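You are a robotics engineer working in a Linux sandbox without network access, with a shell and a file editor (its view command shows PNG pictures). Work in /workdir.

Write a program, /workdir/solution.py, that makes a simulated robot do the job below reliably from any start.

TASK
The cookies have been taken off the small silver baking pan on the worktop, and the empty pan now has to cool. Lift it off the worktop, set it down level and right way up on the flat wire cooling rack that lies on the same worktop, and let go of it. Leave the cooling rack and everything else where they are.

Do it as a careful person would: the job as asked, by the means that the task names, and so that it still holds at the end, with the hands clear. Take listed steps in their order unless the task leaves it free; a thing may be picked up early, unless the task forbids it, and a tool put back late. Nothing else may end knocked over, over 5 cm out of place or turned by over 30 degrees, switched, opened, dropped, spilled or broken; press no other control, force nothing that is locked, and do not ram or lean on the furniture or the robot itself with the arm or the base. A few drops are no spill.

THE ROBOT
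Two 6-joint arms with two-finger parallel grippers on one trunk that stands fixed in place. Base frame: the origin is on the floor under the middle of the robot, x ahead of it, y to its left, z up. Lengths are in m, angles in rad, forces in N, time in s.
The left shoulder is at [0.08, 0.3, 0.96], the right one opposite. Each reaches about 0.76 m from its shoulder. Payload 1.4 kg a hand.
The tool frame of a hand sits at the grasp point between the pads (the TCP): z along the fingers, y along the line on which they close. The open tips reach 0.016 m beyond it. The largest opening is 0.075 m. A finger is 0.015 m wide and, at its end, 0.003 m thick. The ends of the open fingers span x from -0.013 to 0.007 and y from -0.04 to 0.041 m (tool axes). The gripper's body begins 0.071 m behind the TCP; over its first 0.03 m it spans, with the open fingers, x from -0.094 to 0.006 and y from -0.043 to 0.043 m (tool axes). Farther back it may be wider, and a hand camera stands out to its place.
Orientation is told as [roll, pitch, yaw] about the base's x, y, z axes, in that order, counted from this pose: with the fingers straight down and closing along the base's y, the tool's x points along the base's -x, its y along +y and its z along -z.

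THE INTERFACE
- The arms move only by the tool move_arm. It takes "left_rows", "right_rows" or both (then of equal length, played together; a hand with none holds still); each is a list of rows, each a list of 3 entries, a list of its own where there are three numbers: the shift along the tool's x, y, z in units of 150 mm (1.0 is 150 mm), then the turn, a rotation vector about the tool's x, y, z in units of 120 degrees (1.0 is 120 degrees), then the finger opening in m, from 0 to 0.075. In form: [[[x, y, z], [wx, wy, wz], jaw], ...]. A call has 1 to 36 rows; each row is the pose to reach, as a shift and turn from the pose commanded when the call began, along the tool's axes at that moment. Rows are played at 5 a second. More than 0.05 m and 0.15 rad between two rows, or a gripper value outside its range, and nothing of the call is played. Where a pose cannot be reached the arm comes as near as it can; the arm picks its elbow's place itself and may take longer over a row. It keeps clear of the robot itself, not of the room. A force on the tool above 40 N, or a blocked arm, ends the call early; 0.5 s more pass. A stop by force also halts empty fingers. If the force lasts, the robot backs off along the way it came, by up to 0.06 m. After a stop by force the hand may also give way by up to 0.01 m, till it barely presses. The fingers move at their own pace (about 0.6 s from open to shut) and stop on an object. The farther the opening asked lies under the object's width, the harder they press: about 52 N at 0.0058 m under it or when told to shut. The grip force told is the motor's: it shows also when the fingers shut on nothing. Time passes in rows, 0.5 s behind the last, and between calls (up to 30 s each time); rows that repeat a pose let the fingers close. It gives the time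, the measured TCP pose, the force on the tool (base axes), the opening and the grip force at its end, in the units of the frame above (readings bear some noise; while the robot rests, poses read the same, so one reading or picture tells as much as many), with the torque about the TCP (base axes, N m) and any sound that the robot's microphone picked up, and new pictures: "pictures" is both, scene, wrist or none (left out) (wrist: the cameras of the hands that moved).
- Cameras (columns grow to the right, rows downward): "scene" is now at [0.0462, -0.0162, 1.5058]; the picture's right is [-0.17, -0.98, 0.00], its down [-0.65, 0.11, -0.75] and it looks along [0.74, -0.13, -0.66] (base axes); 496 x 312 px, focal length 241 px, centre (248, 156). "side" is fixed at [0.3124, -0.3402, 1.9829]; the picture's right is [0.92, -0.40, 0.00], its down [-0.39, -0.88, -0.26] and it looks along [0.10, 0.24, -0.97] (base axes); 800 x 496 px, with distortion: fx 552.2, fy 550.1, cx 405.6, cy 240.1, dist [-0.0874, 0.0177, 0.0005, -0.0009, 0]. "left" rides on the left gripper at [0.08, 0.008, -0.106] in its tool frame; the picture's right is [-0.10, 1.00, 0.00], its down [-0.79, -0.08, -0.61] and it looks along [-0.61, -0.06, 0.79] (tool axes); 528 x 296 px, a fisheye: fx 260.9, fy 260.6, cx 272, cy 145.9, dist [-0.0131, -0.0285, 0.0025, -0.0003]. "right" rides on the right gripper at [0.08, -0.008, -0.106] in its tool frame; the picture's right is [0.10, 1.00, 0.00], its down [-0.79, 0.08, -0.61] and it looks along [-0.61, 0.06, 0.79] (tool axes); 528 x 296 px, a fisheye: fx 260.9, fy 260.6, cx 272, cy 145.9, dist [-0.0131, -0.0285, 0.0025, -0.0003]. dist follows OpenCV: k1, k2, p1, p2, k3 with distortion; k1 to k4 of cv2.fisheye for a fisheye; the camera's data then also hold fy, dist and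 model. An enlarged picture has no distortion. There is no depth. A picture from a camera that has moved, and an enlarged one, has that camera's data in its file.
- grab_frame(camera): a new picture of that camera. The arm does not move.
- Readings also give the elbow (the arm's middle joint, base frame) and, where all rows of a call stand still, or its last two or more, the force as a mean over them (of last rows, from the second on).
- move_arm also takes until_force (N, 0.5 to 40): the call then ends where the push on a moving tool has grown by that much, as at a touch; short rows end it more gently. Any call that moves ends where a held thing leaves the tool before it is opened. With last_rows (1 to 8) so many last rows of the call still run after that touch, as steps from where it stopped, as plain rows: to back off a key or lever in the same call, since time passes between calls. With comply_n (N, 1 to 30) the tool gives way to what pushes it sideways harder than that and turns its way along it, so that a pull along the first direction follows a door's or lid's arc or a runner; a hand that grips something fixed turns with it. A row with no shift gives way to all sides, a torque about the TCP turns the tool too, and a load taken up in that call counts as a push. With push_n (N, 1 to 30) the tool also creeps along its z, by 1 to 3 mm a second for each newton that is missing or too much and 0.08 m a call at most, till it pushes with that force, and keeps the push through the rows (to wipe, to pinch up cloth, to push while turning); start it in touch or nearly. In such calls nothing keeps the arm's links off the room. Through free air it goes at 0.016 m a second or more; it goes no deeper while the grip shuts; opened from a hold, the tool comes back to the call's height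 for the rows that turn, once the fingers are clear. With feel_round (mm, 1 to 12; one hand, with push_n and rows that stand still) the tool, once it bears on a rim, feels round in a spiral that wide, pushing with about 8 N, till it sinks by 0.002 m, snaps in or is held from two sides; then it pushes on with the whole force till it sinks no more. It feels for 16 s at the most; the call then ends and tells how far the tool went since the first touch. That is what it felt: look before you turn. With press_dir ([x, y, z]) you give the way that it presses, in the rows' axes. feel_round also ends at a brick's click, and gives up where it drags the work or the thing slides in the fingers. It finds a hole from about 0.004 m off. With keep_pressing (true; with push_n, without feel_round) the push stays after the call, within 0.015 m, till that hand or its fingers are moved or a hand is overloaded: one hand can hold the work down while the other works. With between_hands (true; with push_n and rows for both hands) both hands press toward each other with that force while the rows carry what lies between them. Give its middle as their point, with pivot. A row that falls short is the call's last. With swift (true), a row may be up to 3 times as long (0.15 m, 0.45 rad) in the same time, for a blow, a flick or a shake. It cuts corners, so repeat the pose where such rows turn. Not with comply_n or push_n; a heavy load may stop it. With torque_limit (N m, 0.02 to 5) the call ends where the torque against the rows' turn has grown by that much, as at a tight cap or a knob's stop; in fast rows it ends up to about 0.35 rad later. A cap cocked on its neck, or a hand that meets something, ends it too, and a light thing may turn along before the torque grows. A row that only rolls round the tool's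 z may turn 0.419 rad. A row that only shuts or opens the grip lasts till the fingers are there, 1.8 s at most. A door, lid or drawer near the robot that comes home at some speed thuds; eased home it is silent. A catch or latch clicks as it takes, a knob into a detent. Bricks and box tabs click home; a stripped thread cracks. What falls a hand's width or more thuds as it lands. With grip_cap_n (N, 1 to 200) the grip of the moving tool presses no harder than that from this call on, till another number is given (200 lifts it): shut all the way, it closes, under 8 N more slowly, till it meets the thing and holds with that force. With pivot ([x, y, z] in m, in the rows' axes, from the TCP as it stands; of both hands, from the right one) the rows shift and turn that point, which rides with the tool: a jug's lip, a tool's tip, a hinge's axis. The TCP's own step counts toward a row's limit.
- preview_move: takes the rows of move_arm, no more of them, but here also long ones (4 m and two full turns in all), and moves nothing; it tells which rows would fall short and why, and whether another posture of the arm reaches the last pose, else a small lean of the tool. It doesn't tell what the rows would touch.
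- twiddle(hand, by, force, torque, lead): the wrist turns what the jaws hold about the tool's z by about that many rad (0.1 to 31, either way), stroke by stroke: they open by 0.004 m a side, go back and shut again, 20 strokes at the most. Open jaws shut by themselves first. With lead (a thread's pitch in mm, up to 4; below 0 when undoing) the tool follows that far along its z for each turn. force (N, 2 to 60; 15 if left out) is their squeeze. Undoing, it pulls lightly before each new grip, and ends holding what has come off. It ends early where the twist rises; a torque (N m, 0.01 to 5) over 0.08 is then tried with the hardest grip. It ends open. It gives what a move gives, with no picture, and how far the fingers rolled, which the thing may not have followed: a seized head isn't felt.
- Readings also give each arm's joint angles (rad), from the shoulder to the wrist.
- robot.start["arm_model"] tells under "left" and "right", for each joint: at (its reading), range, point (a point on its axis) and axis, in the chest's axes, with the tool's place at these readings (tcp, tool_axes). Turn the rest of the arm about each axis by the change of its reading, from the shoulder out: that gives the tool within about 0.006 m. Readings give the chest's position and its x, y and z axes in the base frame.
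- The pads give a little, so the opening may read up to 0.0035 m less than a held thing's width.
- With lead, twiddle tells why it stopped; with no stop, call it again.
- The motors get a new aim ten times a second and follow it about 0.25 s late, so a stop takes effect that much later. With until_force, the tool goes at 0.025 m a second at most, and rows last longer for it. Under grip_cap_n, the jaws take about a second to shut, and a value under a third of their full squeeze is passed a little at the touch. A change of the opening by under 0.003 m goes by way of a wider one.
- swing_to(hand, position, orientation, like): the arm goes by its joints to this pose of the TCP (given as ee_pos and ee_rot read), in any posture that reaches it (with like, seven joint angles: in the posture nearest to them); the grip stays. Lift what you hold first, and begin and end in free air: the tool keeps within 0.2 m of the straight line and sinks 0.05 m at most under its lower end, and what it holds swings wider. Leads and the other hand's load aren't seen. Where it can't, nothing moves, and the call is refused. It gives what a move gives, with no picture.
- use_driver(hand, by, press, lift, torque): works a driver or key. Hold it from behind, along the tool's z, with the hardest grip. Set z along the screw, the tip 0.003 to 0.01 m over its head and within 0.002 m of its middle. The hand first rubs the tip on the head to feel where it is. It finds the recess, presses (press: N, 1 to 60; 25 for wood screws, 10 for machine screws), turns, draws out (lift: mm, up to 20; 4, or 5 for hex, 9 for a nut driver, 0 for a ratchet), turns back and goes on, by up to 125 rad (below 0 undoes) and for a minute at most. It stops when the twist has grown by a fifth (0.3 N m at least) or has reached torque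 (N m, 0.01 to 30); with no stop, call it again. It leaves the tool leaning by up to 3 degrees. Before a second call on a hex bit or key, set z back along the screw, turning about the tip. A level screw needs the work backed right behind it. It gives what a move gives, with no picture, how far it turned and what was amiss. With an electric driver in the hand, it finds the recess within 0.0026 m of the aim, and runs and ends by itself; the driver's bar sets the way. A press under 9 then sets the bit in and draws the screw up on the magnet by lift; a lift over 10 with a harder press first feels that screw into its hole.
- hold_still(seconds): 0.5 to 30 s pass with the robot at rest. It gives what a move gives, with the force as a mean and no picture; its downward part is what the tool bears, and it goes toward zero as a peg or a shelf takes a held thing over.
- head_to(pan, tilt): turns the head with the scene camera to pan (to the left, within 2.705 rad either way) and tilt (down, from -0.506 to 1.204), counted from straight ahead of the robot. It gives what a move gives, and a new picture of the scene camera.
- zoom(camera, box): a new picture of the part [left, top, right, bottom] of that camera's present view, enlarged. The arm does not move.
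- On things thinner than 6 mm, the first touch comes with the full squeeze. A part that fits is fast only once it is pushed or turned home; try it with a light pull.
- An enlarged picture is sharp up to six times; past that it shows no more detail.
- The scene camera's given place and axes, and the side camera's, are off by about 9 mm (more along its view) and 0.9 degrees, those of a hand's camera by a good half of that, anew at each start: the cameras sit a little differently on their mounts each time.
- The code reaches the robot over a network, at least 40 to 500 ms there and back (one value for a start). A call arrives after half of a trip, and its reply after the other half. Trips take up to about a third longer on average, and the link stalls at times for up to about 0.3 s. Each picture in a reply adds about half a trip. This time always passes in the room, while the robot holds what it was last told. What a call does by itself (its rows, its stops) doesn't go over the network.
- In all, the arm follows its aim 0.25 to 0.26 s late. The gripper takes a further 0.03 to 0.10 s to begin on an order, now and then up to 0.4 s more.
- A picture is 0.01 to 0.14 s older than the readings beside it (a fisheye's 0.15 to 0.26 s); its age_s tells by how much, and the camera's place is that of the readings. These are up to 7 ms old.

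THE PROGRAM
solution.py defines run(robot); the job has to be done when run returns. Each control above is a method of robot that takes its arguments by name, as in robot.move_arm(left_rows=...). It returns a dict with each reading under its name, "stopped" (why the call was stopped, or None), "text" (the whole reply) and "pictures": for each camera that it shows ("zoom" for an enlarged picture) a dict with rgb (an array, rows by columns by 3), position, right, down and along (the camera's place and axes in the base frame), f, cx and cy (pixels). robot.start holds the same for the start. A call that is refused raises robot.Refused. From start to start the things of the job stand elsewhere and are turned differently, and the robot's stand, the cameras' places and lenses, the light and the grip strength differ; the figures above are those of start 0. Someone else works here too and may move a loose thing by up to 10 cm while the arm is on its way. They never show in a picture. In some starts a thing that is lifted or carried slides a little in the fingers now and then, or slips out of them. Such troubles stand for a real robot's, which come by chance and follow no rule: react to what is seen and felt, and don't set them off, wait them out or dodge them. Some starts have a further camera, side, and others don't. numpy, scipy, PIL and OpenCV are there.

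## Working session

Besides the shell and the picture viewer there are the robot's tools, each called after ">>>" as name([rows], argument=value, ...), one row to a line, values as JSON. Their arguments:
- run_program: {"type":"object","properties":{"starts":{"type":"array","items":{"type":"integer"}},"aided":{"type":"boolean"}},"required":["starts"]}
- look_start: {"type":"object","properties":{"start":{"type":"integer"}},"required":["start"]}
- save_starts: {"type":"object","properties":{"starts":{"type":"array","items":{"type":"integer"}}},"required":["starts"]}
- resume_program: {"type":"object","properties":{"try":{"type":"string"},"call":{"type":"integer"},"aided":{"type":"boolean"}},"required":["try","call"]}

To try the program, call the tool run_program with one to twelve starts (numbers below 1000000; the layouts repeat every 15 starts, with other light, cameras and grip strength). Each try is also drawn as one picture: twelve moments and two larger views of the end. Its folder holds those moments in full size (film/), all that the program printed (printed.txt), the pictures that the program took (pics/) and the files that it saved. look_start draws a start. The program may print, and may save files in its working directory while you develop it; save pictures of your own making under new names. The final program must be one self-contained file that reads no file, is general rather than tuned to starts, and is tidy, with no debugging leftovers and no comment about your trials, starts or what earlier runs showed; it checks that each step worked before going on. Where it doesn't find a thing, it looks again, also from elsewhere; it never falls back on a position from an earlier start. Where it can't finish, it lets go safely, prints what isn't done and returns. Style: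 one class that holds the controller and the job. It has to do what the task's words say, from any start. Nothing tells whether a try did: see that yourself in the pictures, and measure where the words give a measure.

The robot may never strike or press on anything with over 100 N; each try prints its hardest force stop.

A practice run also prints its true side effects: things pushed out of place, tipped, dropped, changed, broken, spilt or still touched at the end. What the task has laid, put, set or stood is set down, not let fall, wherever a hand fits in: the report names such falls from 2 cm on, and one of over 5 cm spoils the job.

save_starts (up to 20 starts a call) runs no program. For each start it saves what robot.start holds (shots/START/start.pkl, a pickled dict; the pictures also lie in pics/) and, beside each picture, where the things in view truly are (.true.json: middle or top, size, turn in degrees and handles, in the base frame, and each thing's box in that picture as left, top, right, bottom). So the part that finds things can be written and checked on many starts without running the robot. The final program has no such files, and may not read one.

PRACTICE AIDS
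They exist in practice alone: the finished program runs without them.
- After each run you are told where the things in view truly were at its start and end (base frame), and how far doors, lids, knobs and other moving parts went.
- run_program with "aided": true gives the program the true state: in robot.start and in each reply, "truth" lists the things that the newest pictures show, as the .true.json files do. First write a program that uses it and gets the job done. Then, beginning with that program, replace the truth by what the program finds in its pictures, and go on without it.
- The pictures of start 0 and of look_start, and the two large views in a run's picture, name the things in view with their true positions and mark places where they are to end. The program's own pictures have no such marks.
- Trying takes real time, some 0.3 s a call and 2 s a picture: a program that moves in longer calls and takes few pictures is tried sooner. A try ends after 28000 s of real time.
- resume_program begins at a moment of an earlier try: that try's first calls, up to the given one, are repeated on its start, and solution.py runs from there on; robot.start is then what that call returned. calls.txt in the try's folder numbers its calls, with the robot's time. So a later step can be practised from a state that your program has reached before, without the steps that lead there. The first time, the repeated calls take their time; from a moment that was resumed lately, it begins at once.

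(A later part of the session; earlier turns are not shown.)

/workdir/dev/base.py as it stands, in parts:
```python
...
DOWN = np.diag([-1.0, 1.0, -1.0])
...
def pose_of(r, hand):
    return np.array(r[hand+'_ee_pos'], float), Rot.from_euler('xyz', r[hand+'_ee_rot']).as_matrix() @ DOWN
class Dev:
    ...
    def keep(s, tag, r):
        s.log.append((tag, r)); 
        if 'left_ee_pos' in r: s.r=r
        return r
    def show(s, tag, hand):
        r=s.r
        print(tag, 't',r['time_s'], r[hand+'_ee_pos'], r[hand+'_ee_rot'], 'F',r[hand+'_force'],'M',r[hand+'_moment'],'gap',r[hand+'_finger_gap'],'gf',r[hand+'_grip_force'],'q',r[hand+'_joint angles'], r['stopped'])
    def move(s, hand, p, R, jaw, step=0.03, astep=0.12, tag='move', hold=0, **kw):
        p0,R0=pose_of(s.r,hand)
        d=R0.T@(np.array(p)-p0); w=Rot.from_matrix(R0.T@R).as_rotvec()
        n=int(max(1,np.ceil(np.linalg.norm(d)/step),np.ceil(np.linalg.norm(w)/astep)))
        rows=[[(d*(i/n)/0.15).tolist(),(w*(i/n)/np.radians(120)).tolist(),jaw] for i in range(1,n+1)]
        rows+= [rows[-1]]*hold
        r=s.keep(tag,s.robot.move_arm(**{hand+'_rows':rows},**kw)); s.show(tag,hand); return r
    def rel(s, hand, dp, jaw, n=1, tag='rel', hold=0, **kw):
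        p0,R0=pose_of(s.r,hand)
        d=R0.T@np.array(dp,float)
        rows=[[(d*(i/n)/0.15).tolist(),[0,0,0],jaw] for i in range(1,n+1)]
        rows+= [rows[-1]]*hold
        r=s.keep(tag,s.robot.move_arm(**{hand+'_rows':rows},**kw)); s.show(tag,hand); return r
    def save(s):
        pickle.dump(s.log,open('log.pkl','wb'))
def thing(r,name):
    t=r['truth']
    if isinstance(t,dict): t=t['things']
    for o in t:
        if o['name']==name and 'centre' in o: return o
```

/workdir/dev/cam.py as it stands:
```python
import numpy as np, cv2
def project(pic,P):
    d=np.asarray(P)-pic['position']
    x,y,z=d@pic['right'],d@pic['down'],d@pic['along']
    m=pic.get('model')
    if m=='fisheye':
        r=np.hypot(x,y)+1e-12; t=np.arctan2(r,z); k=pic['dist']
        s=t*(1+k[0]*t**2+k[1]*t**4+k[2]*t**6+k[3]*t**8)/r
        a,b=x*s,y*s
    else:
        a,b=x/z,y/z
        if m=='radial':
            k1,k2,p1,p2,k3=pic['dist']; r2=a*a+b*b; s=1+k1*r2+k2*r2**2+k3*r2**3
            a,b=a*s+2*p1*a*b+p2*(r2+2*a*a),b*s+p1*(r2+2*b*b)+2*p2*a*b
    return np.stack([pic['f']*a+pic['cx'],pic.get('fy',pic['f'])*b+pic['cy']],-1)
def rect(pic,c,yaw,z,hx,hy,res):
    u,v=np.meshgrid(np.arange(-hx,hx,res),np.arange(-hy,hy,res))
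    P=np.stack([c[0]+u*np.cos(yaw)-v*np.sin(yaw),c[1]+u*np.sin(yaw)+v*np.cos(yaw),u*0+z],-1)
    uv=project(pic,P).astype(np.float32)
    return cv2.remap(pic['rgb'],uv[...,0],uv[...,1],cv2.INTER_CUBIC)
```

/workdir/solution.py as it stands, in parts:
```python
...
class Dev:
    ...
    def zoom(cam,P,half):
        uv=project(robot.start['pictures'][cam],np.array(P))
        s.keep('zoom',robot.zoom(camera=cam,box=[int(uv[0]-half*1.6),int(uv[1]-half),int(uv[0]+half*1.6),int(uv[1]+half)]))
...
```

View /workdir/pics/z.png

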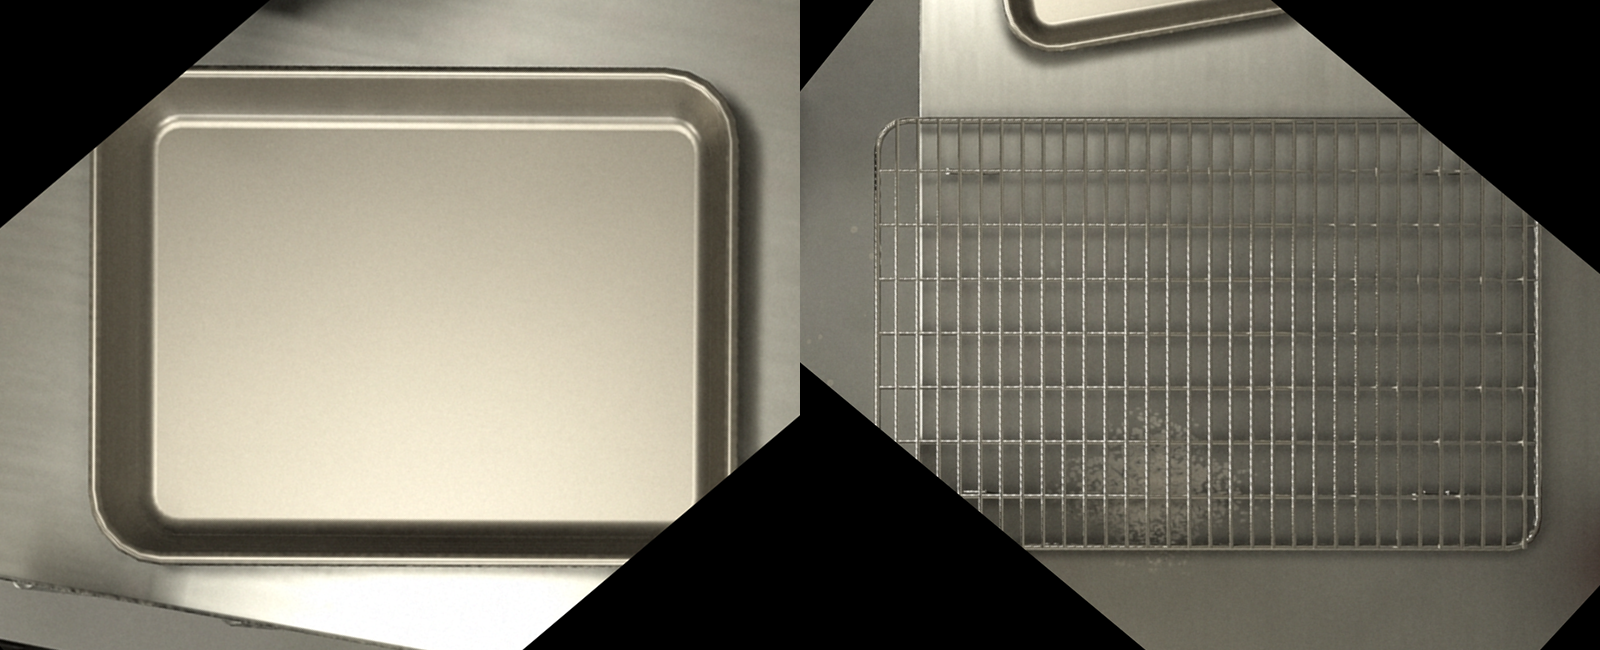

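```bash
cd /workdir
cat > dev/kin.py <<'EOF'
import numpy as np
from scipy.spatial.transform import Rotation as Rot
def rv(v): return Rot.from_rotvec(v).as_matrix()
class Arm:
    def __init__(s,start,hand):
        m=start['arm_model'][hand]; used=[i for i,a in enumerate(m['axis']) if any(a)]
        s.used=used
        C=np.array(start['chest axes']).T; o=np.array(start['chest position'])
        s.at=np.array(m['at'])[used]; s.lim=np.array(m['range'])[used]
        s.pt=np.array(m['point'])[used]@C.T+o; ax=np.array(m['axis'])[used]@C.T; s.ax=ax/np.linalg.norm(ax,axis=1)[:,None]
        s.tcp=C@m['tcp']+o; s.R=Rot.from_matrix(C@np.array(m['tool_axes']).T).as_matrix()
    def fk(s,q):
        n=len(q); R=np.tile(np.eye(3),(n,1,1)); t=np.zeros((n,3)); P=[];A=[]
        for i in range(6):
            P.append(R@s.pt[i]+t); A.append(R@s.ax[i])
            R=R@rv(np.outer(q[:,i]-s.at[i],s.ax[i])); t=P[-1]-R@s.pt[i]
        return R@s.tcp+t,R@s.R,np.stack(P,1),np.stack(A,1)
    def ik(s,p,R,q=None,it=25):
        if q is None:
            q=np.tile([0,0.5,1.4,0.6,1.57,0.],(len(p),1))
            az=np.arctan2(p[:,1]-s.pt[0,1],p[:,0]-s.pt[0,0]); q[:,0]=az*np.sign(s.ax[0,2])
        for _ in range(it):
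            pp,RR,P,A=s.fk(q)
            e=np.concatenate([p-pp,0.2*Rot.from_matrix(R@RR.transpose(0,2,1)).as_rotvec()],1)
            J=np.concatenate([np.cross(A,pp[:,None]-P),0.2*A],2)
            dq=np.linalg.solve(J@J.transpose(0,2,1)+2e-4*np.eye(6),J@e[...,None])[...,0]
            dq*=np.minimum(1,0.5/(np.abs(dq).max(1,keepdims=True)+1e-9))
            q=np.clip(q+dq,s.lo,s.lim[:,1])
        return q,np.linalg.norm(e,axis=1)
    @property
    def lo(s):
        l=s.lim[:,0].copy(); l[2]=0.3; return l
EOF
cat > dev/feas.py <<'EOF'
import sys; sys.path.insert(0,'dev')
from kin import *; import pickle,json,itertools,time
U=np.array([0,0,1.])
def grasp(k,flip,phi,al=np.radians(30)):
    n=np.array([np.cos(k*np.pi/2),np.sin(k*np.pi/2),0]); t=np.cross(U,n)
    d=-(n*np.sin(al)+U*np.cos(al)); y=flip*(n*np.cos(al)-U*np.sin(al))
    R=np.column_stack([np.cross(y,d),y,d])@rv([0,phi,0])
    p=n*((0.13 if k%2==0 else 0.1)-0.005)+U*0.02
    return p,R
def marg(arm,p,R):
    q,e=arm.ik(p,R)
    m=np.minimum(q-arm.lo,arm.lim[:,1]-q).min(1)
    return np.where(e<0.002,m,-e*10),q
for s in range(15):
    d=pickle.load(open(f'shots/{s}/start.pkl','rb'))
    T=json.load(open(f'shots/{s}/pics/000_scene.true.json'))['things']
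    pan=[o for o in T if 'pan' in o['name']][0]; rack=[o for o in T if 'rack' in o['name'] and 'centre' in o][0]
    res=[]
    for hand in ('left','right'):
        arm=Arm(d,hand)
        C=list(itertools.product(range(4),(1,-1),(-30,-15,0,15,30)))
        G=[grasp(k,f,np.radians(ph)) for k,f,ph in C]; gp=np.array([g[0] for g in G]); gR=np.array([g[1] for g in G])
        def at(c,yaw,z):
            Z=rv([0,0,np.radians(yaw)]); return gp@Z.T+[c[0],c[1],z],Z@gR
        p,R=at(pan['centre'],pan['yaw'],0.91)
        m0=np.minimum(marg(arm,p,R)[0],marg(arm,p-0.06*R[:,:,2],R)[0]); m0=np.minimum(m0,marg(arm,p+0.05*U,R)[0])
        for turn in (0,180):
            for sh in (-0.04,0,0.04):
                yr=np.radians(rack['yaw']); c=np.array(rack['centre'][:2])+sh*np.array([np.cos(yr),np.sin(yr)])
                p,R=at(c,rack['yaw']+turn,0.928+0.035)
                m1=marg(arm,p,R)[0]
                rot=(rack['yaw']+turn-pan['yaw']+180)%360-180
                for i,cc in enumerate(C):
                    res.append((min(m0[i],m1[i]),hand,cc,round((pan['yaw']+cc[0]*90+180)%360-180),rot,sh,m0[i],m1[i]))
    print(s,pan['centre'][:2],pan['yaw'],rack['centre'][:2],rack['yaw'])
    res.sort(key=lambda r:-r[0]); seen=set()
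    for r in res:
        key=(r[1],r[2][0])
        if key in seen or r[0]<0.02: continue
        seen.add(key)
        z=[x[0] for x in res if (x[1],x[2][0])==key and x[2][2]==0][0]
        print('    %s %s flip %d phi %d normal %d rot %d sh %.2f  m %.2f %.2f   phi0: %.2f'%(r[1],'long' if r[2][0]%2 else 'short',r[2][1],r[2][2],r[3],r[4],r[5],r[6],r[7],z))
EOF
time python3 dev/feas.py
```

```text
0 [0.521, -0.295] 71.0 [0.59, 0.09] 0.0
1 [0.528, -0.103] -85.0 [0.619, 0.18] 0.0
    left short flip 1 phi -15 normal 95 rot 85 sh 0.04  m 0.52 0.21   phi0: -0.93
2 [0.655, -0.119] -166.0 [0.599, 0.165] 1.0
    right short flip 1 phi -30 normal -166 rot -13 sh -0.04  m 0.37 0.56   phi0: -0.84
3 [0.543, -0.168] 64.0 [0.59, 0.143] 0.0
    left long flip 1 phi -15 normal 154 rot -64 sh -0.04  m 0.02 0.12   phi0: -1.14
4 [0.519, -0.227] 81.0 [0.554, 0.163] -108.0
    right short flip -1 phi -30 normal -99 rot -9 sh 0.00  m 0.79 0.83   phi0: -0.89
    right long flip 1 phi -30 normal 171 rot -9 sh 0.04  m 0.75 0.10   phi0: -1.80
5 [0.53, -0.298] 89.0 [0.591, 0.107] -90.0
    right short flip -1 phi -30 normal -91 rot 1 sh 0.04  m 0.41 0.48   phi0: -2.07
    right long flip 1 phi -15 normal 179 rot 1 sh 0.04  m 0.47 0.35   phi0: -0.37
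6 [0.532, -0.114] 163.0 [0.56, 0.214] -2.0
    left short flip -1 phi -15 normal 163 rot 15 sh -0.04  m 0.77 0.72   phi0: 0.50
    right long flip -1 phi -30 normal -107 rot 15 sh -0.04  m 1.04 0.16   phi0: -1.47
7 [0.534, -0.229] -91.0 [0.575, 0.061] -2.0
    right long flip -1 phi -15 normal 179 rot 89 sh -0.04  m 0.16 0.31   phi0: -1.15
8 [0.565, -0.095] 82.0 [0.59, 0.238] 0.0
    left short flip 1 phi -30 normal 82 rot 98 sh 0.04  m 0.30 0.18   phi0: -1.82
9 [0.53, -0.221] -92.0 [0.555, 0.184] 90.0
    right short flip -1 phi -30 normal -92 rot 2 sh -0.04  m 0.66 0.54   phi0: -2.17
    right long flip 1 phi -30 normal 178 rot 2 sh -0.04  m 0.56 0.54   phi0: -0.77
    left short flip 1 phi -30 normal 88 rot 2 sh -0.04  m 0.15 0.71   phi0: -2.37
10 [0.532, -0.213] -93.0 [0.59, 0.102] 0.0
11 [0.504, -0.248] -90.0 [0.552, 0.147] 71.0
    right short flip -1 phi -30 normal -90 rot -19 sh -0.04  m 0.57 0.98   phi0: -1.28
    right long flip 1 phi -30 normal -180 rot -19 sh -0.04  m 0.39 0.37   phi0: -1.65
    left short flip 1 phi -30 normal 90 rot -19 sh -0.04  m 0.35 0.14   phi0: -1.78
12 [0.654, -0.121] 18.0 [0.59, 0.196] 0.0
    right short flip 1 phi -30 normal -162 rot -18 sh -0.04  m 0.25 0.12   phi0: -1.54
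13 [0.549, -0.145] 80.0 [0.59, 0.163] 0.0
14 [0.534, -0.127] 149.0 [0.59, 0.187] 0.0
    left short flip -1 phi -15 normal 149 rot 31 sh -0.04  m 0.72 0.82   phi0: 0.67
    right short flip 1 phi -30 normal 149 rot 31 sh -0.04  m 1.04 0.32   phi0: -1.63
real	0m2.624s
user	0m2.723s
sys	0m0.056s
```

```bash
cd /workdir; cat > dev/feas2.py <<'EOF'
import sys; sys.path.insert(0,'dev')
from kin import *; import pickle,json,itertools,time
np.set_printoptions(precision=2,suppress=True,linewidth=200)
U=np.array([0,0,1.])
def grasp(k,flip,phi,off,al=np.radians(30)):
    n=np.array([np.cos(k*np.pi/2),np.sin(k*np.pi/2),0]); t=np.cross(U,n)
    d=-(n*np.sin(al)+U*np.cos(al)); y=flip*(n*np.cos(al)-U*np.sin(al))
    R=np.column_stack([np.cross(y,d),y,d])@rv([0,phi,0])
    p=n*((0.13 if k%2==0 else 0.1)-0.005)+U*0.02+t*off
    return p,R
def marg(arm,p,R):
    q,e=arm.ik(p,R,it=30)
    m=np.minimum(q-arm.lo,arm.lim[:,1]-q).min(1)
    return np.where(e<0.002,m,-e*10),q
for s in range(15):
    d=pickle.load(open(f'shots/{s}/start.pkl','rb'))
    T=json.load(open(f'shots/{s}/pics/000_scene.true.json'))['things']
    pan=[o for o in T if 'pan' in o['name']][0]; rack=[o for o in T if 'rack' in o['name'] and 'centre' in o][0]
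    res=[]
    for hand in ('left','right'):
        arm=Arm(d,hand)
        C=list(itertools.product(range(4),(1,-1),(-30,-22,-15,-8,0,8,15),(-0.02,0,0.02)))
        G=[grasp(k,f,np.radians(ph),o) for k,f,ph,o in C]; gp=np.array([g[0] for g in G]); gR=np.array([g[1] for g in G])
        def at(c,yaw,z):
            Z=rv([0,0,np.radians(yaw)]); return gp@Z.T+[c[0],c[1],z],Z@gR
        p,R=at(pan['centre'],pan['yaw'],0.91)
        m0,q0=marg(arm,p,R)
        m0=np.minimum(m0,marg(arm,p+0.04*U,R)[0])
        for turn in (0,180,90,270):
          for dy in (-6,0,6):
            for sh in (-0.045,0,0.045):
                yr=np.radians(rack['yaw']); c=np.array(rack['centre'][:2])+sh*np.array([np.cos(yr),np.sin(yr)])
                p,R=at(c,rack['yaw']+turn+dy,0.928+0.025)
                m1,q1=marg(arm,p,R)
                rot=(rack['yaw']+turn+dy-pan['yaw']+180)%360-180
                for i,cc in enumerate(C):
                    res.append((min(m0[i],m1[i]),hand,cc,round((pan['yaw']+cc[0]*90+180)%360-180),rot,sh,m0[i],m1[i],turn%180,q0[i],q1[i]))
    print(s,pan['centre'][:2],pan['yaw'],rack['centre'][:2],rack['yaw'])
    res.sort(key=lambda r:-r[0]); seen=set()
    if s in (0,1,3,7,8,10,12,13):
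      for r in res:
        key=(r[1],r[2][0],r[8])
        if key in seen or r[0]<0.02: continue
        seen.add(key)
        print('    %s %s %s flip %d phi %d off %.2f normal %d rot %d sh %.2f  m %.2f %.2f'%('CROSS' if r[8] else 'along',r[1],'long' if r[2][0]%2 else 'short',r[2][1],r[2][2],r[2][3],r[3],r[4],r[5],r[6],r[7]),r[9],r[10])
EOF
time python3 dev/feas2.py | grep -A8 -E "^(0|1|3|7|8|10|12|13) " | grep -vE "^(2|4|5|6|9|11|14) "
```

```text
0 [0.521, -0.295] 71.0 [0.59, 0.09] 0.0
    CROSS right short flip -1 phi -30 off -0.02 normal -109 rot 13 sh -0.04  m 0.88 1.01 [-0.48  0.29  1.82  0.5   1.05  0.14] [0.44 0.48 1.42 0.53 1.46 0.73]
    CROSS right long flip 1 phi -22 off 0.00 normal 161 rot 25 sh -0.04  m 0.84 0.83 [ 0.15 -0.05  2.21  0.35  1.45 -1.15] [ 0.85  0.6   1.2   0.7   1.61 -0.94]
1 [0.528, -0.103] -85.0 [0.619, 0.18] 0.0
    CROSS left long flip -1 phi -30 off 0.00 normal -175 rot 1 sh -0.04  m 0.94 0.83 [ 0.92  0.62  1.37  0.43  1.67 -0.75] [ 0.28  0.12  1.88  0.48  1.26 -1.23]
    CROSS left short flip 1 phi -30 off 0.02 normal 95 rot 1 sh -0.04  m 1.03 0.81 [0.48 0.48 1.59 0.35 1.48 0.75] [-0.19  0.49  1.37  0.72  1.08  0.21]
    CROSS right short flip -1 phi -30 off -0.02 normal -85 rot -11 sh -0.04  m 0.82 0.58 [-0.04  0.47  1.58  0.56  1.06  0.16] [0.58 0.81 0.88 0.73 1.55 0.84]
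    CROSS right long flip 1 phi -30 off 0.02 normal -175 rot 1 sh -0.04  m 0.76 0.39 [ 0.38  0.07  2.11  0.33  1.21 -1.3 ] [ 0.86  0.91  0.69  0.81  1.5  -0.94]
    along left short flip 1 phi -15 off -0.02 normal 95 rot 79 sh 0.00  m 0.38 0.38 [0.39 0.86 0.91 0.88 1.25 0.63] [0.22 0.21 1.73 0.71 1.89 1.68]
3 [0.543, -0.168] 64.0 [0.59, 0.143] 0.0
    CROSS right short flip -1 phi -30 off -0.02 normal -116 rot 20 sh -0.04  m 0.99 0.96 [-0.08  0.12  2.06  0.27  1.35  0.6 ] [0.55 0.58 1.26 0.58 1.53 0.81]
    CROSS right long flip 1 phi -30 off 0.02 normal 154 rot 32 sh -0.04  m 0.97 0.87 [ 0.48  0.11  2.08  0.23  1.62 -0.8 ] [ 0.85  0.64  1.17  0.61  1.5  -0.94]
    CROSS left long flip -1 phi -30 off -0.02 normal 154 rot 32 sh -0.04  m 0.77 0.90 [ 0.76  0.69  1.24  0.57  1.22 -1.29] [ 0.35  0.03  1.98  0.45  1.31 -1.16]
    along left long flip 1 phi -15 off -0.02 normal 154 rot -58 sh -0.04  m 0.11 0.31 [0.85 0.83 0.94 0.98 2.01 1.94] [-0.05  0.84  0.75  1.22  1.08  0.21]
7 [0.534, -0.229] -91.0 [0.575, 0.061] -2.0
    CROSS right long flip 1 phi -22 off -0.02 normal 179 rot -7 sh -0.04  m 0.72 0.73 [ 0.24  0.01  2.14  0.39  1.32 -1.34] [ 0.92  0.7   1.03  0.81  1.8  -0.68]
    CROSS right short flip -1 phi -30 off -0.02 normal -91 rot -7 sh -0.04  m 0.68 1.06 [-0.32  0.51  1.5   0.7   0.97 -0.03] [0.41 0.36 1.59 0.48 1.46 0.74]
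    CROSS left short flip 1 phi -30 off 0.02 normal 89 rot -7 sh -0.04  m 0.45 0.81 [0.66 0.87 0.95 0.6  1.52 0.8 ] [0.05 0.49 1.37 0.73 1.08 0.2 ]
    along right long flip -1 phi -8 off 0.00 normal 179 rot 83 sh -0.04  m 0.31 0.35 [0.18 0.02 2.12 0.51 1.81 1.75] [0.37 0.9  0.66 1.19 1.2  0.62]
8 [0.565, -0.095] 82.0 [0.59, 0.238] 0.0
    CROSS left long flip -1 phi -22 off 0.00 normal 172 rot 14 sh -0.04  m 0.81 0.75 [ 0.81  0.67  1.25  0.58  1.57 -1.  ] [ 0.19 -0.01  1.99  0.56  1.35 -1.31]
    CROSS left short flip 1 phi -30 off 0.02 normal 82 rot 14 sh -0.04  m 0.63 0.74 [0.37 0.78 1.09 0.61 1.26 0.48] [-0.33  0.45  1.42  0.79  1.01  0.06]
    along left long flip -1 phi -30 off -0.02 normal 172 rot 92 sh -0.04  m 0.98 0.48 [ 0.74  0.56  1.46  0.41  1.4  -1.05] [0.52 0.68 1.04 1.06 2.21 0.16]
    CROSS right short flip -1 phi -30 off -0.02 normal -98 rot 2 sh -0.04  m 0.98 0.43 [0.02 0.41 1.68 0.41 1.22 0.42] [0.7  0.9  0.73 0.8  1.63 0.93]
    along left short flip 1 phi -30 off 0.00 normal 82 rot 92 sh 0.04  m 0.38 0.36 [0.36 0.89 0.9  0.69 1.25 0.47] [0.23 0.27 1.67 0.75 2.15 1.7 ]
10 [0.532, -0.213] -93.0 [0.59, 0.102] 0.0
    CROSS right short flip -1 phi -30 off -0.02 normal -93 rot -3 sh -0.04  m 0.76 1.00 [-0.29  0.45  1.6   0.62  1.    0.05] [0.47 0.5  1.39 0.54 1.48 0.75]
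    CROSS right long flip 1 phi -22 off 0.00 normal 177 rot 9 sh -0.04  m 0.76 0.80 [ 0.25  0.    2.15  0.38  1.35 -1.3 ] [ 0.87  0.65  1.13  0.73  1.62 -0.93]
    CROSS left short flip 1 phi -30 off 0.02 normal 87 rot -3 sh -0.04  m 0.54 0.76 [0.63 0.83 1.02 0.58 1.48 0.75] [-0.04  0.53  1.31  0.78  1.05  0.15]
    CROSS left long flip -1 phi -30 off -0.02 normal 177 rot -3 sh -0.04  m 0.33 0.72 [ 0.97  0.91  0.86  0.64  1.61 -0.81] [ 0.35  0.09  1.91  0.52  1.18 -1.34]
    along right long flip -1 phi -15 off 0.00 normal 177 rot 87 sh -0.04  m 0.13 0.19 [0.32 0.07 2.05 0.62 2.   1.93] [0.44 0.99 0.49 1.14 1.29 0.69]
12 [0.654, -0.121] 18.0 [0.59, 0.196] 0.0
    CROSS right short flip -1 phi -22 off -0.02 normal -162 rot 66 sh -0.04  m 0.42 0.44 [0.38 0.43 1.61 0.6  1.99 1.64] [0.6  0.87 0.74 0.9  1.46 0.85]
    along right short flip 1 phi -22 off 0.02 normal -162 rot -12 sh -0.04  m 0.36 0.39 [ 0.18  0.45  1.58  0.64  1.12 -1.7 ] [ 1.    0.9   0.69  0.93  1.7  -0.82]
13 [0.549, -0.145] 80.0 [0.59, 0.163] 0.0
    CROSS right short flip -1 phi -30 off -0.02 normal -100 rot 4 sh -0.04  m 0.97 0.88 [-0.1   0.34  1.78  0.41  1.17  0.35] [0.58 0.63 1.18 0.61 1.55 0.84]
    CROSS left long flip -1 phi -30 off -0.02 normal 170 rot 16 sh -0.04  m 0.88 0.85 [ 0.82  0.65  1.32  0.46  1.43 -1.01] [ 0.29  0.    2.    0.47  1.27 -1.21]
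    CROSS right long flip 1 phi -30 off 0.02 normal 170 rot 16 sh -0.04  m 0.96 0.75 [ 0.38  0.09  2.1   0.25  1.37 -1.08] [ 0.88  0.71  1.05  0.66  1.52 -0.92]
    CROSS left short flip 1 phi -30 off 0.02 normal 80 rot 4 sh -0.04  m 0.51 0.65 [0.46 0.84 1.   0.63 1.29 0.53] [-0.17  0.58  1.22  0.89  0.98  0.  ]
    along left short flip 1 phi -30 off 0.00 normal 80 rot 94 sh 0.04  m 0.16 0.15 [0.45 0.96 0.77 0.74 1.29 0.52] [0.41 0.39 1.49 0.93 2.22 1.91]
real	0m24.901s
user	0m24.620s
sys	0m0.088s
```

```bash
cd /workdir
cat > dev/exp1.py <<'EOF'
import itertools
U=np.array([0,0,1.])
def grasp(k,flip,phi,off=0,al=np.radians(30)):
    n=np.array([np.cos(k*np.pi/2),np.sin(k*np.pi/2),0]); t=np.cross(U,n)
    d=-(n*np.sin(al)+U*np.cos(al)); y=flip*(n*np.cos(al)-U*np.sin(al))
    R=np.column_stack([np.cross(y,d),y,d])@rv([0,phi,0])
    bead=n*((0.13 if k%2==0 else 0.1)-0.0023)+U*0.0227+t*off
    return bead,R,d
def marg(arm,p,R):
    q,e=arm.ik(p,R,it=30)
    m=np.minimum(q-arm.lo,arm.lim[:,1]-q).min(1)
    return np.where(e<0.002,m,-e*10),q
def play(s,hand,P,Rs,jaw,tag,**kw):
    p0,R0=pose_of(s.r,hand)
    rows=[[(R0.T@(p-p0)/0.15).tolist(),(Rot.from_matrix(R0.T@R).as_rotvec()/np.radians(120)).tolist(),jaw] for p,R in zip(P,Rs)]
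    s.keep(tag,s.robot.move_arm(**{hand+'_rows':rows},**kw)); s.show(tag,hand)
def travel(s,arm,hand,p,R,jaw,tag,**kw):
    q0=np.array(s.r[hand+'_joint angles'])[arm.used]; q1=arm.ik(p[None],R[None])[0][0]
    for n in range(3,37):
        P,Rs,_,_=arm.fk(q0+np.linspace(0,1,n+1)[:,None]*(q1-q0))
        if np.linalg.norm(np.diff(P,axis=0),axis=1).max()<0.035 and (Rot.from_matrix(Rs[1:])*Rot.from_matrix(Rs[:-1]).inv()).magnitude().max()<0.12: break
    play(s,hand,P[1:],Rs[1:],jaw,tag,**kw)
def closeup(s,tag,P):
    uv=project(s.scene,np.array(P)); lo=np.maximum(uv.min(0),0); hi=np.minimum(uv.max(0),[496,312])
    s.keep(tag,s.robot.zoom(camera='scene',box=[int(lo[0]),int(lo[1]),int(hi[0]),int(hi[1])]))
def around(c,h): return [np.array(c)+[a*h,b*h,0] for a in(-1,1) for b in (-1,1)]
def tr(s):
    p=thing(s.r,'small baking pan')
    if p: print('      pan',p['centre'],p['yaw'],'tilt',p['tilt'],p['foot_top_z'])
    return p
def run(robot):
    s=Dev(robot); s.keep('start',robot.start); arms={h:Arm(robot.start,h) for h in('left','right')}
    def park(h):
        g=1 if h=='left' else -1
        travel(s,arms[h],h,np.array([0.25,g*0.45,1.0]),rv([0,0,g*0.65])@rv([0,-0.4,0])@DOWN,0.075,'park',pictures='wrist')
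    for h in arms: park(h)
    s.scene=s.keep('head',robot.head_to(pan=0,tilt=0.85))['pictures']['scene']
    closeup(s,'tileL',[[x,y,0.92] for x in(0.36,0.88) for y in(-0.08,0.5)])
    closeup(s,'tileR',[[x,y,0.92] for x in(0.36,0.88) for y in(0.08,-0.5)])
    pan=tr(s); rack=thing(s.r,'cooling rack')
    closeup(s,'pan',around(pan['centre'],0.17)); closeup(s,'rack',around(rack['centre'],0.22))
    best=None
    for hand,arm in arms.items():
        C=list(itertools.product(range(4),(1,-1),(-30,-20,-10,0)))
        G=[grasp(k,f,np.radians(ph)) for k,f,ph in C]; gp=np.array([g[0] for g in G]); gR=np.array([g[1] for g in G])
        def at(c,yaw,z):
            Z=rv([0,0,np.radians(yaw)]); return gp@Z.T+[c[0],c[1],z],Z@gR
        p,R=at(pan['centre'],pan['yaw'],0.91)
        m0=np.minimum(marg(arm,p,R)[0],marg(arm,p+0.05*U,R)[0])
        for turn in (0,90,180,270):
            yr=np.radians(rack['yaw']); 
            for sh in (-0.03,0,0.03):
                c=np.array(rack['centre'][:2])+sh*np.array([np.cos(yr),np.sin(yr)])
                m1=marg(arm,*at(c,rack['yaw']+turn,0.955))[0]
                for i,cc in enumerate(C):
                    nx=np.cos(np.radians(pan['yaw']+90*cc[0]))
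                    sc=min(m0[i],m1[i],0.4)+0.003*cc[2]-(1 if nx>-0.6 else 0)+(0.1 if turn%180==0 else 0)-abs(sh)
                    if best is None or sc>best[0]: best=(sc,hand,cc,G[i],c,rack['yaw']+turn)
    print('plan',best[:3],best[4:])
    _,hand,cc,(bead,gR,d),c,yawp=best; arm=arms[hand]
    def target(back):
        nonlocal pan
        pan=thing(s.r,'small baking pan') or pan
        Z=rv([0,0,np.radians(pan['yaw'])]); return Z@(bead-d*back)+[*pan['centre'][:2],0.91],Z@gR
    travel(s,arm,hand,*target(0.09),0.075,'view',pictures='both')
    s.move(hand,*target(0.06),0.04,tag='v2',pictures='both')
    s.move(hand,*target(0.04),0.04,tag='v3',pictures='both')
    s.move(hand,*target(0.035),0.04,tag='v4',pictures='both')
    s.move(hand,*target(0.012),0.03,step=0.01,tag='v5',pictures='both'); tr(s)
    Z=rv([0,0,np.radians(pan['yaw'])])
    print('target0',target(0)[0])
    for i in range(6):
        s.rel(hand,Z@d*0.004,0.02,tag='down',pictures='wrist' if i in(2,5) else 'none')
    s.rel(hand,[0,0,0],0.0,hold=3,tag='shut',pictures='both'); tr(s)
    s.rel(hand,[0,0,0.03],0.0,n=4,tag='lift',pictures='both'); tr(s)
    s.rel(hand,[0,0,0.035],0.0,n=4,tag='lift',pictures='both'); pan=tr(s) or pan
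    closeup(s,'held',around(pan['centre'],0.17))
    p0,R0=pose_of(s.r,hand); c0=np.array(pan['centre']); rot=np.radians((yawp-pan['yaw']+180)%360-180)
    T=np.linspace(0,1,31)[1:]; Zs=rv(np.outer(T**2*rot,U))
    C=c0+np.stack([T**2*(c[0]-c0[0]),T*(c[1]-c0[1]),0*T],1)
    play(s,hand,C+Zs@(p0-c0),Zs@R0,0.0,'carry',pictures='both'); pan=tr(s) or pan
    closeup(s,'held2',around(pan['centre'],0.2))
    for i in range(12):
        z0=s.r[hand+'_ee_pos'][2]
        s.rel(hand,[0,0,-0.008],0.0,tag='lower',pictures='wrist'); tr(s)
        if i>2 and z0-s.r[hand+'_ee_pos'][2]<0.003: break
    s.rel(hand,[0,0,0],0.016,hold=2,tag='open',pictures='both'); tr(s)
    s.rel(hand,-rv([0,0,np.radians(yawp)])@d*0.06,0.016,n=5,tag='away',pictures='both'); tr(s)
    park(hand)
    s.scene=s.keep('head',robot.grab_frame(camera='scene'))['pictures']['scene']
    closeup(s,'tileL',[[x,y,0.92] for x in(0.36,0.88) for y in(-0.08,0.5)])
    closeup(s,'tileR',[[x,y,0.92] for x in(0.36,0.88) for y in(0.08,-0.5)])
    closeup(s,'rack',around(rack['centre'],0.22))
    s.save()
    print('\n'*3+'.'*1500)
EOF
cat dev/base.py dev/cam.py dev/kin.py dev/exp1.py | grep -v "'.'\*1500" > solution.py
```

```text
(no output)
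```

>>> run_program(starts=[5], aided=true)

```text
start 5: the program crashed; ended at 6 s after 6 calls; force stops 0; side effects: none; picture: runs/005_start5/film.png
truly, at the start (base frame, m): small baking pan middle [0.53, -0.298, 0.922], turned 89.0 degrees; cooling rack top [0.591, 0.107, 0.928], turned -90.0 degrees; cooling rack middle [0.591, 0.107, 0.919], turned -90.0 degrees; dish cloth middle [0.602, 0.508, 0.911], its own corners [[0.433, 0.667, 0.911], [0.444, 0.362, 0.912], [0.752, 0.361, 0.911], [0.741, 0.665, 0.911]], 100% lying open; top supply cupboard drawer middle [0.663, 0.378, 0.787], slid to 0.0 (shut 0.0, open 0.475); mini oven door middle [0.667, -0.451, 1.053], turned to -0.0 degrees (shut 0.0, open 88.0); second supply cupboard drawer middle [0.663, 0.378, 0.641], slid to 0.0 (shut 0.0, open 0.475); left supply cupboard cupboard door middle [0.465, -0.118, 0.515], turned to 0.0 degrees (shut 0.0, open 94.0)
truly, at the end (base frame, m): small baking pan middle [0.53, -0.298, 0.922], turned 89.0 degrees; cooling rack top [0.591, 0.107, 0.928], turned -90.0 degrees; dish cloth middle [0.602, 0.508, 0.911], its own corners [[0.433, 0.667, 0.911], [0.444, 0.362, 0.912], [0.752, 0.361, 0.911], [0.741, 0.665, 0.911]], 100% lying open; mini oven door middle [0.667, -0.451, 1.053], turned to -0.0 degrees (shut 0.0, open 88.0)
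truly, parts that move: top supply cupboard drawer slides from 0 (shut) to 475 (open) mm: 0 at the start, 0 to 0 on the way, 0 at the end; mini oven door turns from 0 (shut) to 88 (open) degrees: -0 at the start, -0 to -0 on the way, -0 at the end; second supply cupboard drawer slides from 0 (shut) to 475 (open) mm: 0 at the start, 0 to 0 on the way, 0 at the end; left supply cupboard cupboard door turns from 0 (shut) to 94 (open) degrees: 0 at the start, 0 to 0 on the way, 0 at the end
park t 2.0 [0.2507, 0.4497, 0.9964] [0.003, -0.391, 0.651] F [2.5, 1.0, 0.4] M [0.07, -0.01, 0.04] gap 0.075 gf 0.0 q [-0.663, -0.305, 0.0, 2.023, 1.033, 1.571, -0.012] None
park t 4.2 [0.2486, -0.4503, 0.9965] [0.0, -0.389, -0.648] F [-0.3, 0.4, -4.5] M [-0.08, -0.06, 0.01] gap 0.075 gf 0.0 q [-0.675, -0.309, 0.0, 2.025, 1.038, 1.56, -0.024] None
      pan [0.53, -0.298, 0.922] 89.0 tilt 0 [0.91, 0.935]
Traceback (most recent call last):
  File "solution.py", line 129, in run
    closeup(s,'pan',around(pan['centre'],0.17)); closeup(s,'rack',around(rack['centre'],0.22))
                                                                         ~~~~^^^^^^^^^^
TypeError: 'NoneType' object is not subscriptable
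```

```bash
cd /workdir; python3 - <<'EOF'
s=open('dev/exp1.py').read()
s=s.replace("    pan=tr(s); rack=thing(s.r,'cooling rack')\n","")
s=s.replace("tilt=0.85))['pictures']['scene']\n","tilt=0.85))['pictures']['scene']\n    pan=tr(s); rack=thing(s.r,'cooling rack')\n")
s=s.replace("    print('\\n'*3+'.'*1500)\n","")
open('dev/exp1.py','w').write(s)
b=open('dev/base.py').read()
b=b.replace("""        print(tag, 't',r['time_s'], r[hand+'_ee_pos'], r[hand+'_ee_rot'], 'F',r[hand+'_force'],'M',r[hand+'_moment'],'gap',r[hand+'_finger_gap'],'gf',r[hand+'_grip_force'],'q',r[hand+'_joint angles'], r['stopped'])""","""        print(tag, r[hand+'_ee_pos'], r[hand+'_ee_rot'], 'F',r[hand+'_force'],'gap',r[hand+'_finger_gap'],'gf',r[hand+'_grip_force'], r['stopped'] or '')""")
open('dev/base.py','w').write(b)
EOF
cat dev/base.py dev/cam.py dev/kin.py dev/exp1.py > solution.py
```

```text
(no output)
```

>>> run_program(starts=[5], aided=true)

```text
start 5: the program crashed; ended at 6 s after 6 calls; force stops 0; side effects: none; picture: runs/006_start5/film.png
truly, at the start (base frame, m): small baking pan middle [0.53, -0.298, 0.922], turned 89.0 degrees; cooling rack top [0.591, 0.107, 0.928], turned -90.0 degrees; cooling rack middle [0.591, 0.107, 0.919], turned -90.0 degrees; dish cloth middle [0.602, 0.508, 0.911], its own corners [[0.433, 0.667, 0.911], [0.444, 0.362, 0.912], [0.752, 0.361, 0.911], [0.741, 0.665, 0.911]], 100% lying open; top supply cupboard drawer middle [0.663, 0.378, 0.787], slid to 0.0 (shut 0.0, open 0.475); mini oven door middle [0.667, -0.451, 1.053], turned to -0.0 degrees (shut 0.0, open 88.0); second supply cupboard drawer middle [0.663, 0.378, 0.641], slid to 0.0 (shut 0.0, open 0.475); left supply cupboard cupboard door middle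 [0.465, -0.118, 0.515], turned to 0.0 degrees (shut 0.0, open 94.0)
truly, at the end (base frame, m): small baking pan middle [0.53, -0.298, 0.922], turned 89.0 degrees; cooling rack top [0.591, 0.107, 0.928], turned -90.0 degrees; dish cloth middle [0.602, 0.508, 0.911], its own corners [[0.433, 0.667, 0.911], [0.444, 0.362, 0.912], [0.752, 0.361, 0.911], [0.741, 0.665, 0.911]], 100% lying open; mini oven door middle [0.667, -0.451, 1.053], turned to -0.0 degrees (shut 0.0, open 88.0)
truly, parts that move: top supply cupboard drawer slides from 0 (shut) to 475 (open) mm: 0 at the start, 0 to 0 on the way, 0 at the end; mini oven door turns from 0 (shut) to 88 (open) degrees: -0 at the start, -0 to -0 on the way, -0 at the end; second supply cupboard drawer slides from 0 (shut) to 475 (open) mm: 0 at the start, 0 to 0 on the way, 0 at the end; left supply cupboard cupboard door turns from 0 (shut) to 94 (open) degrees: 0 at the start, 0 to 0 on the way, 0 at the end
park [0.2508, 0.4498, 0.9968] [0.003, -0.393, 0.646] F [-0.7, -1.2, -3.0] gap 0.075 gf 0.0 
park [0.2501, -0.4503, 0.998] [-0.002, -0.397, -0.644] F [2.1, -1.0, 0.2] gap 0.075 gf 0.1 
      pan [0.53, -0.298, 0.922] 89.0 tilt 0 [0.91, 0.935]
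Traceback (most recent call last):
  File "solution.py", line 129, in run
    closeup(s,'pan',around(pan['centre'],0.17)); closeup(s,'rack',around(rack['centre'],0.22))
                                                                         ~~~~^^^^^^^^^^
TypeError: 'NoneType' object is not subscriptable
```

```bash
cd /workdir; python3 - <<'EOF'
b=open('dev/base.py').read()
b=b.replace("""        if o['name']==name and 'centre' in o: return o""","""        if o['name']==name: return dict(o,centre=o.get('centre',o.get('top')))""")
open('dev/base.py','w').write(b)
EOF
cat dev/base.py dev/cam.py dev/kin.py dev/exp1.py > solution.py
```

```text
(no output)
```

>>> run_program(starts=[5], aided=true)

```text
start 5: the program ran to its end; ended at 51 s after 38 calls; force stops 0; side effects: cooling rack was pushed out of place; dish cloth was pushed out of place; picture: runs/007_start5/film.png
truly, at the start (base frame, m): small baking pan middle [0.53, -0.298, 0.922], turned 89.0 degrees; cooling rack top [0.591, 0.107, 0.928], turned -90.0 degrees; cooling rack middle [0.591, 0.107, 0.919], turned -90.0 degrees; dish cloth middle [0.602, 0.508, 0.911], its own corners [[0.433, 0.667, 0.911], [0.444, 0.362, 0.912], [0.752, 0.361, 0.911], [0.741, 0.665, 0.911]], 100% lying open; top supply cupboard drawer middle [0.663, 0.378, 0.787], slid to 0.0 (shut 0.0, open 0.475); mini oven door middle [0.667, -0.451, 1.053], turned to -0.0 degrees (shut 0.0, open 88.0); second supply cupboard drawer middle [0.663, 0.378, 0.641], slid to 0.0 (shut 0.0, open 0.475); left supply cupboard cupboard door middle [0.465, -0.118, 0.515], turned to 0.0 degrees (shut 0.0, open 94.0)
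truly, at the end (base frame, m): small baking pan middle [0.594, 0.074, 0.933], turned 91.0 degrees; cooling rack top [0.614, 0.383, 0.928], turned -78.0 degrees; cooling rack middle [0.614, 0.383, 0.919], turned -78.0 degrees; dish cloth middle [0.603, 0.593, 0.915], its own corners [[0.422, 0.69, 0.911], [0.467, 0.498, 0.912], [0.737, 0.513, 0.911], [0.73, 0.716, 0.905]], 64% lying open; mini oven door middle [0.667, -0.451, 1.053], turned to -0.0 degrees (shut 0.0, open 88.0)
truly, parts that move: top supply cupboard drawer slides from 0 (shut) to 475 (open) mm: 0 at the start, 0 to 0 on the way, 0 at the end; mini oven door turns from 0 (shut) to 88 (open) degrees: -0 at the start, -0 to -0 on the way, -0 at the end; second supply cupboard drawer slides from 0 (shut) to 475 (open) mm: 0 at the start, 0 to 0 on the way, 0 at the end; left supply cupboard cupboard door turns from 0 (shut) to 94 (open) degrees: 0 at the start, 0 to 0 on the way, 0 at the end; mini oven timer dial turns from 0 (shut) to 270 (open) degrees: -0 at the start, -0 to -0 on the way, -0 at the end
8] [-0.555, -0.302, 1.738] F [-1.0, -1.4, 1.9] gap 0.02 gf 0.0 
down [0.4326, -0.2949, 0.936] [-0.558, -0.302, 1.74] F [-2.4, -0.2, 5.8] gap 0.02 gf 0.2 
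down [0.4328, -0.2949, 0.9358] [-0.558, -0.302, 1.74] F [-2.4, -1.0, 6.0] gap 0.0201 gf 0.2 
down [0.4329, -0.2949, 0.9355] [-0.559, -0.302, 1.738] F [-6.0, -0.7, 8.6] gap 0.0201 gf 0.4 
down [0.4332, -0.2948, 0.935] [-0.559, -0.302, 1.737] F [-8.9, -1.3, 9.6] gap 0.0201 gf 0.4 
shut [0.4431, -0.2949, 0.9338] [-0.59, -0.302, 1.742] F [-2.6, -0.6, 4.8] gap 0.0074 gf 50.1 
      pan [0.54, -0.294, 0.922] 91.0 tilt 0 [0.91, 0.935]
lift [0.438, -0.2947, 0.9445] [-0.541, -0.311, 1.727] F [-2.8, 0.2, -3.5] gap 0.0074 gf 50.1 
      pan [0.534, -0.293, 0.927] 91.0 tilt 3 [0.909, 0.945]
lift [0.4295, -0.2941, 0.9665] [-0.482, -0.321, 1.711] F [3.2, -0.5, -3.5] gap 0.0073 gf 50.0 
      pan [0.523, -0.293, 0.937] 92.0 tilt 10 [0.907, 0.967]
carry [0.5024, 0.0716, 0.9767] [-0.517, -0.295, 1.677] F [-11.2, -13.2, -6.8] gap 0.0073 gf 50.6 
      pan [0.597, 0.061, 0.946] 88.0 tilt 13 [0.906, 0.985]
lower [0.5074, 0.0727, 0.9723] [-0.538, -0.297, 1.67] F [6.9, 5.2, 4.6] gap 0.0073 gf 49.9 
      pan [0.603, 0.061, 0.943] 87.0 tilt 11 [0.907, 0.979]
lower [0.5082, 0.0727, 0.97] [-0.55, -0.302, 1.672] F [7.6, 7.0, 4.6] gap 0.0073 gf 49.7 
      pan [0.605, 0.06, 0.942] 87.0 tilt 10 [0.908, 0.976]
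lower [0.5106, 0.0734, 0.9665] [-0.564, -0.305, 1.672] F [4.8, 4.0, 4.5] gap 0.0073 gf 50.3 
      pan [0.607, 0.061, 0.941] 87.0 tilt 9 [0.91, 0.971]
lower [0.5126, 0.0746, 0.9623] [-0.58, -0.314, 1.672] F [6.7, 5.8, 4.1] gap 0.0074 gf 49.6 
      pan [0.611, 0.062, 0.94] 86.0 tilt 7 [0.914, 0.965]
lower [0.514, 0.0776, 0.9561] [-0.586, -0.328, 1.677] F [-0.2, -1.5, 2.3] gap 0.0073 gf 49.5 
      pan [0.613, 0.067, 0.939] 87.0 tilt 4 [0.919, 0.96]
lower [0.5156, 0.0805, 0.9484] [-0.597, -0.337, 1.683] F [4.8, 3.1, 1.5] gap 0.0074 gf 50.0 
      pan [0.616, 0.072, 0.936] 89.0 tilt 3 [0.916, 0.955]
lower [0.5161, 0.081, 0.9466] [-0.607, -0.346, 1.686] F [4.8, 5.2, 3.7] gap 0.0074 gf 50.2 
      pan [0.617, 0.073, 0.933] 89.0 tilt 4 [0.911, 0.956]
open [0.5136, 0.0789, 0.94] [-0.595, -0.332, 1.695] F [1.9, 1.1, 0.8] gap 0.0165 gf 0.9 
      pan [0.616, 0.073, 0.933] 89.0 tilt 5 [0.909, 0.957]
away [0.4773, 0.0799, 0.9721] [-0.537, -0.297, 1.7] F [3.0, 2.7, -1.1] gap 0.0164 gf 0.1 
      pan [0.594, 0.074, 0.933] 91.0 tilt 5 [0.909, 0.957]
park [0.2503, -0.4519, 1.0038] [0.014, -0.413, -0.648] F [3.3, -1.9, 3.6] gap 0.075 gf 0.0
```

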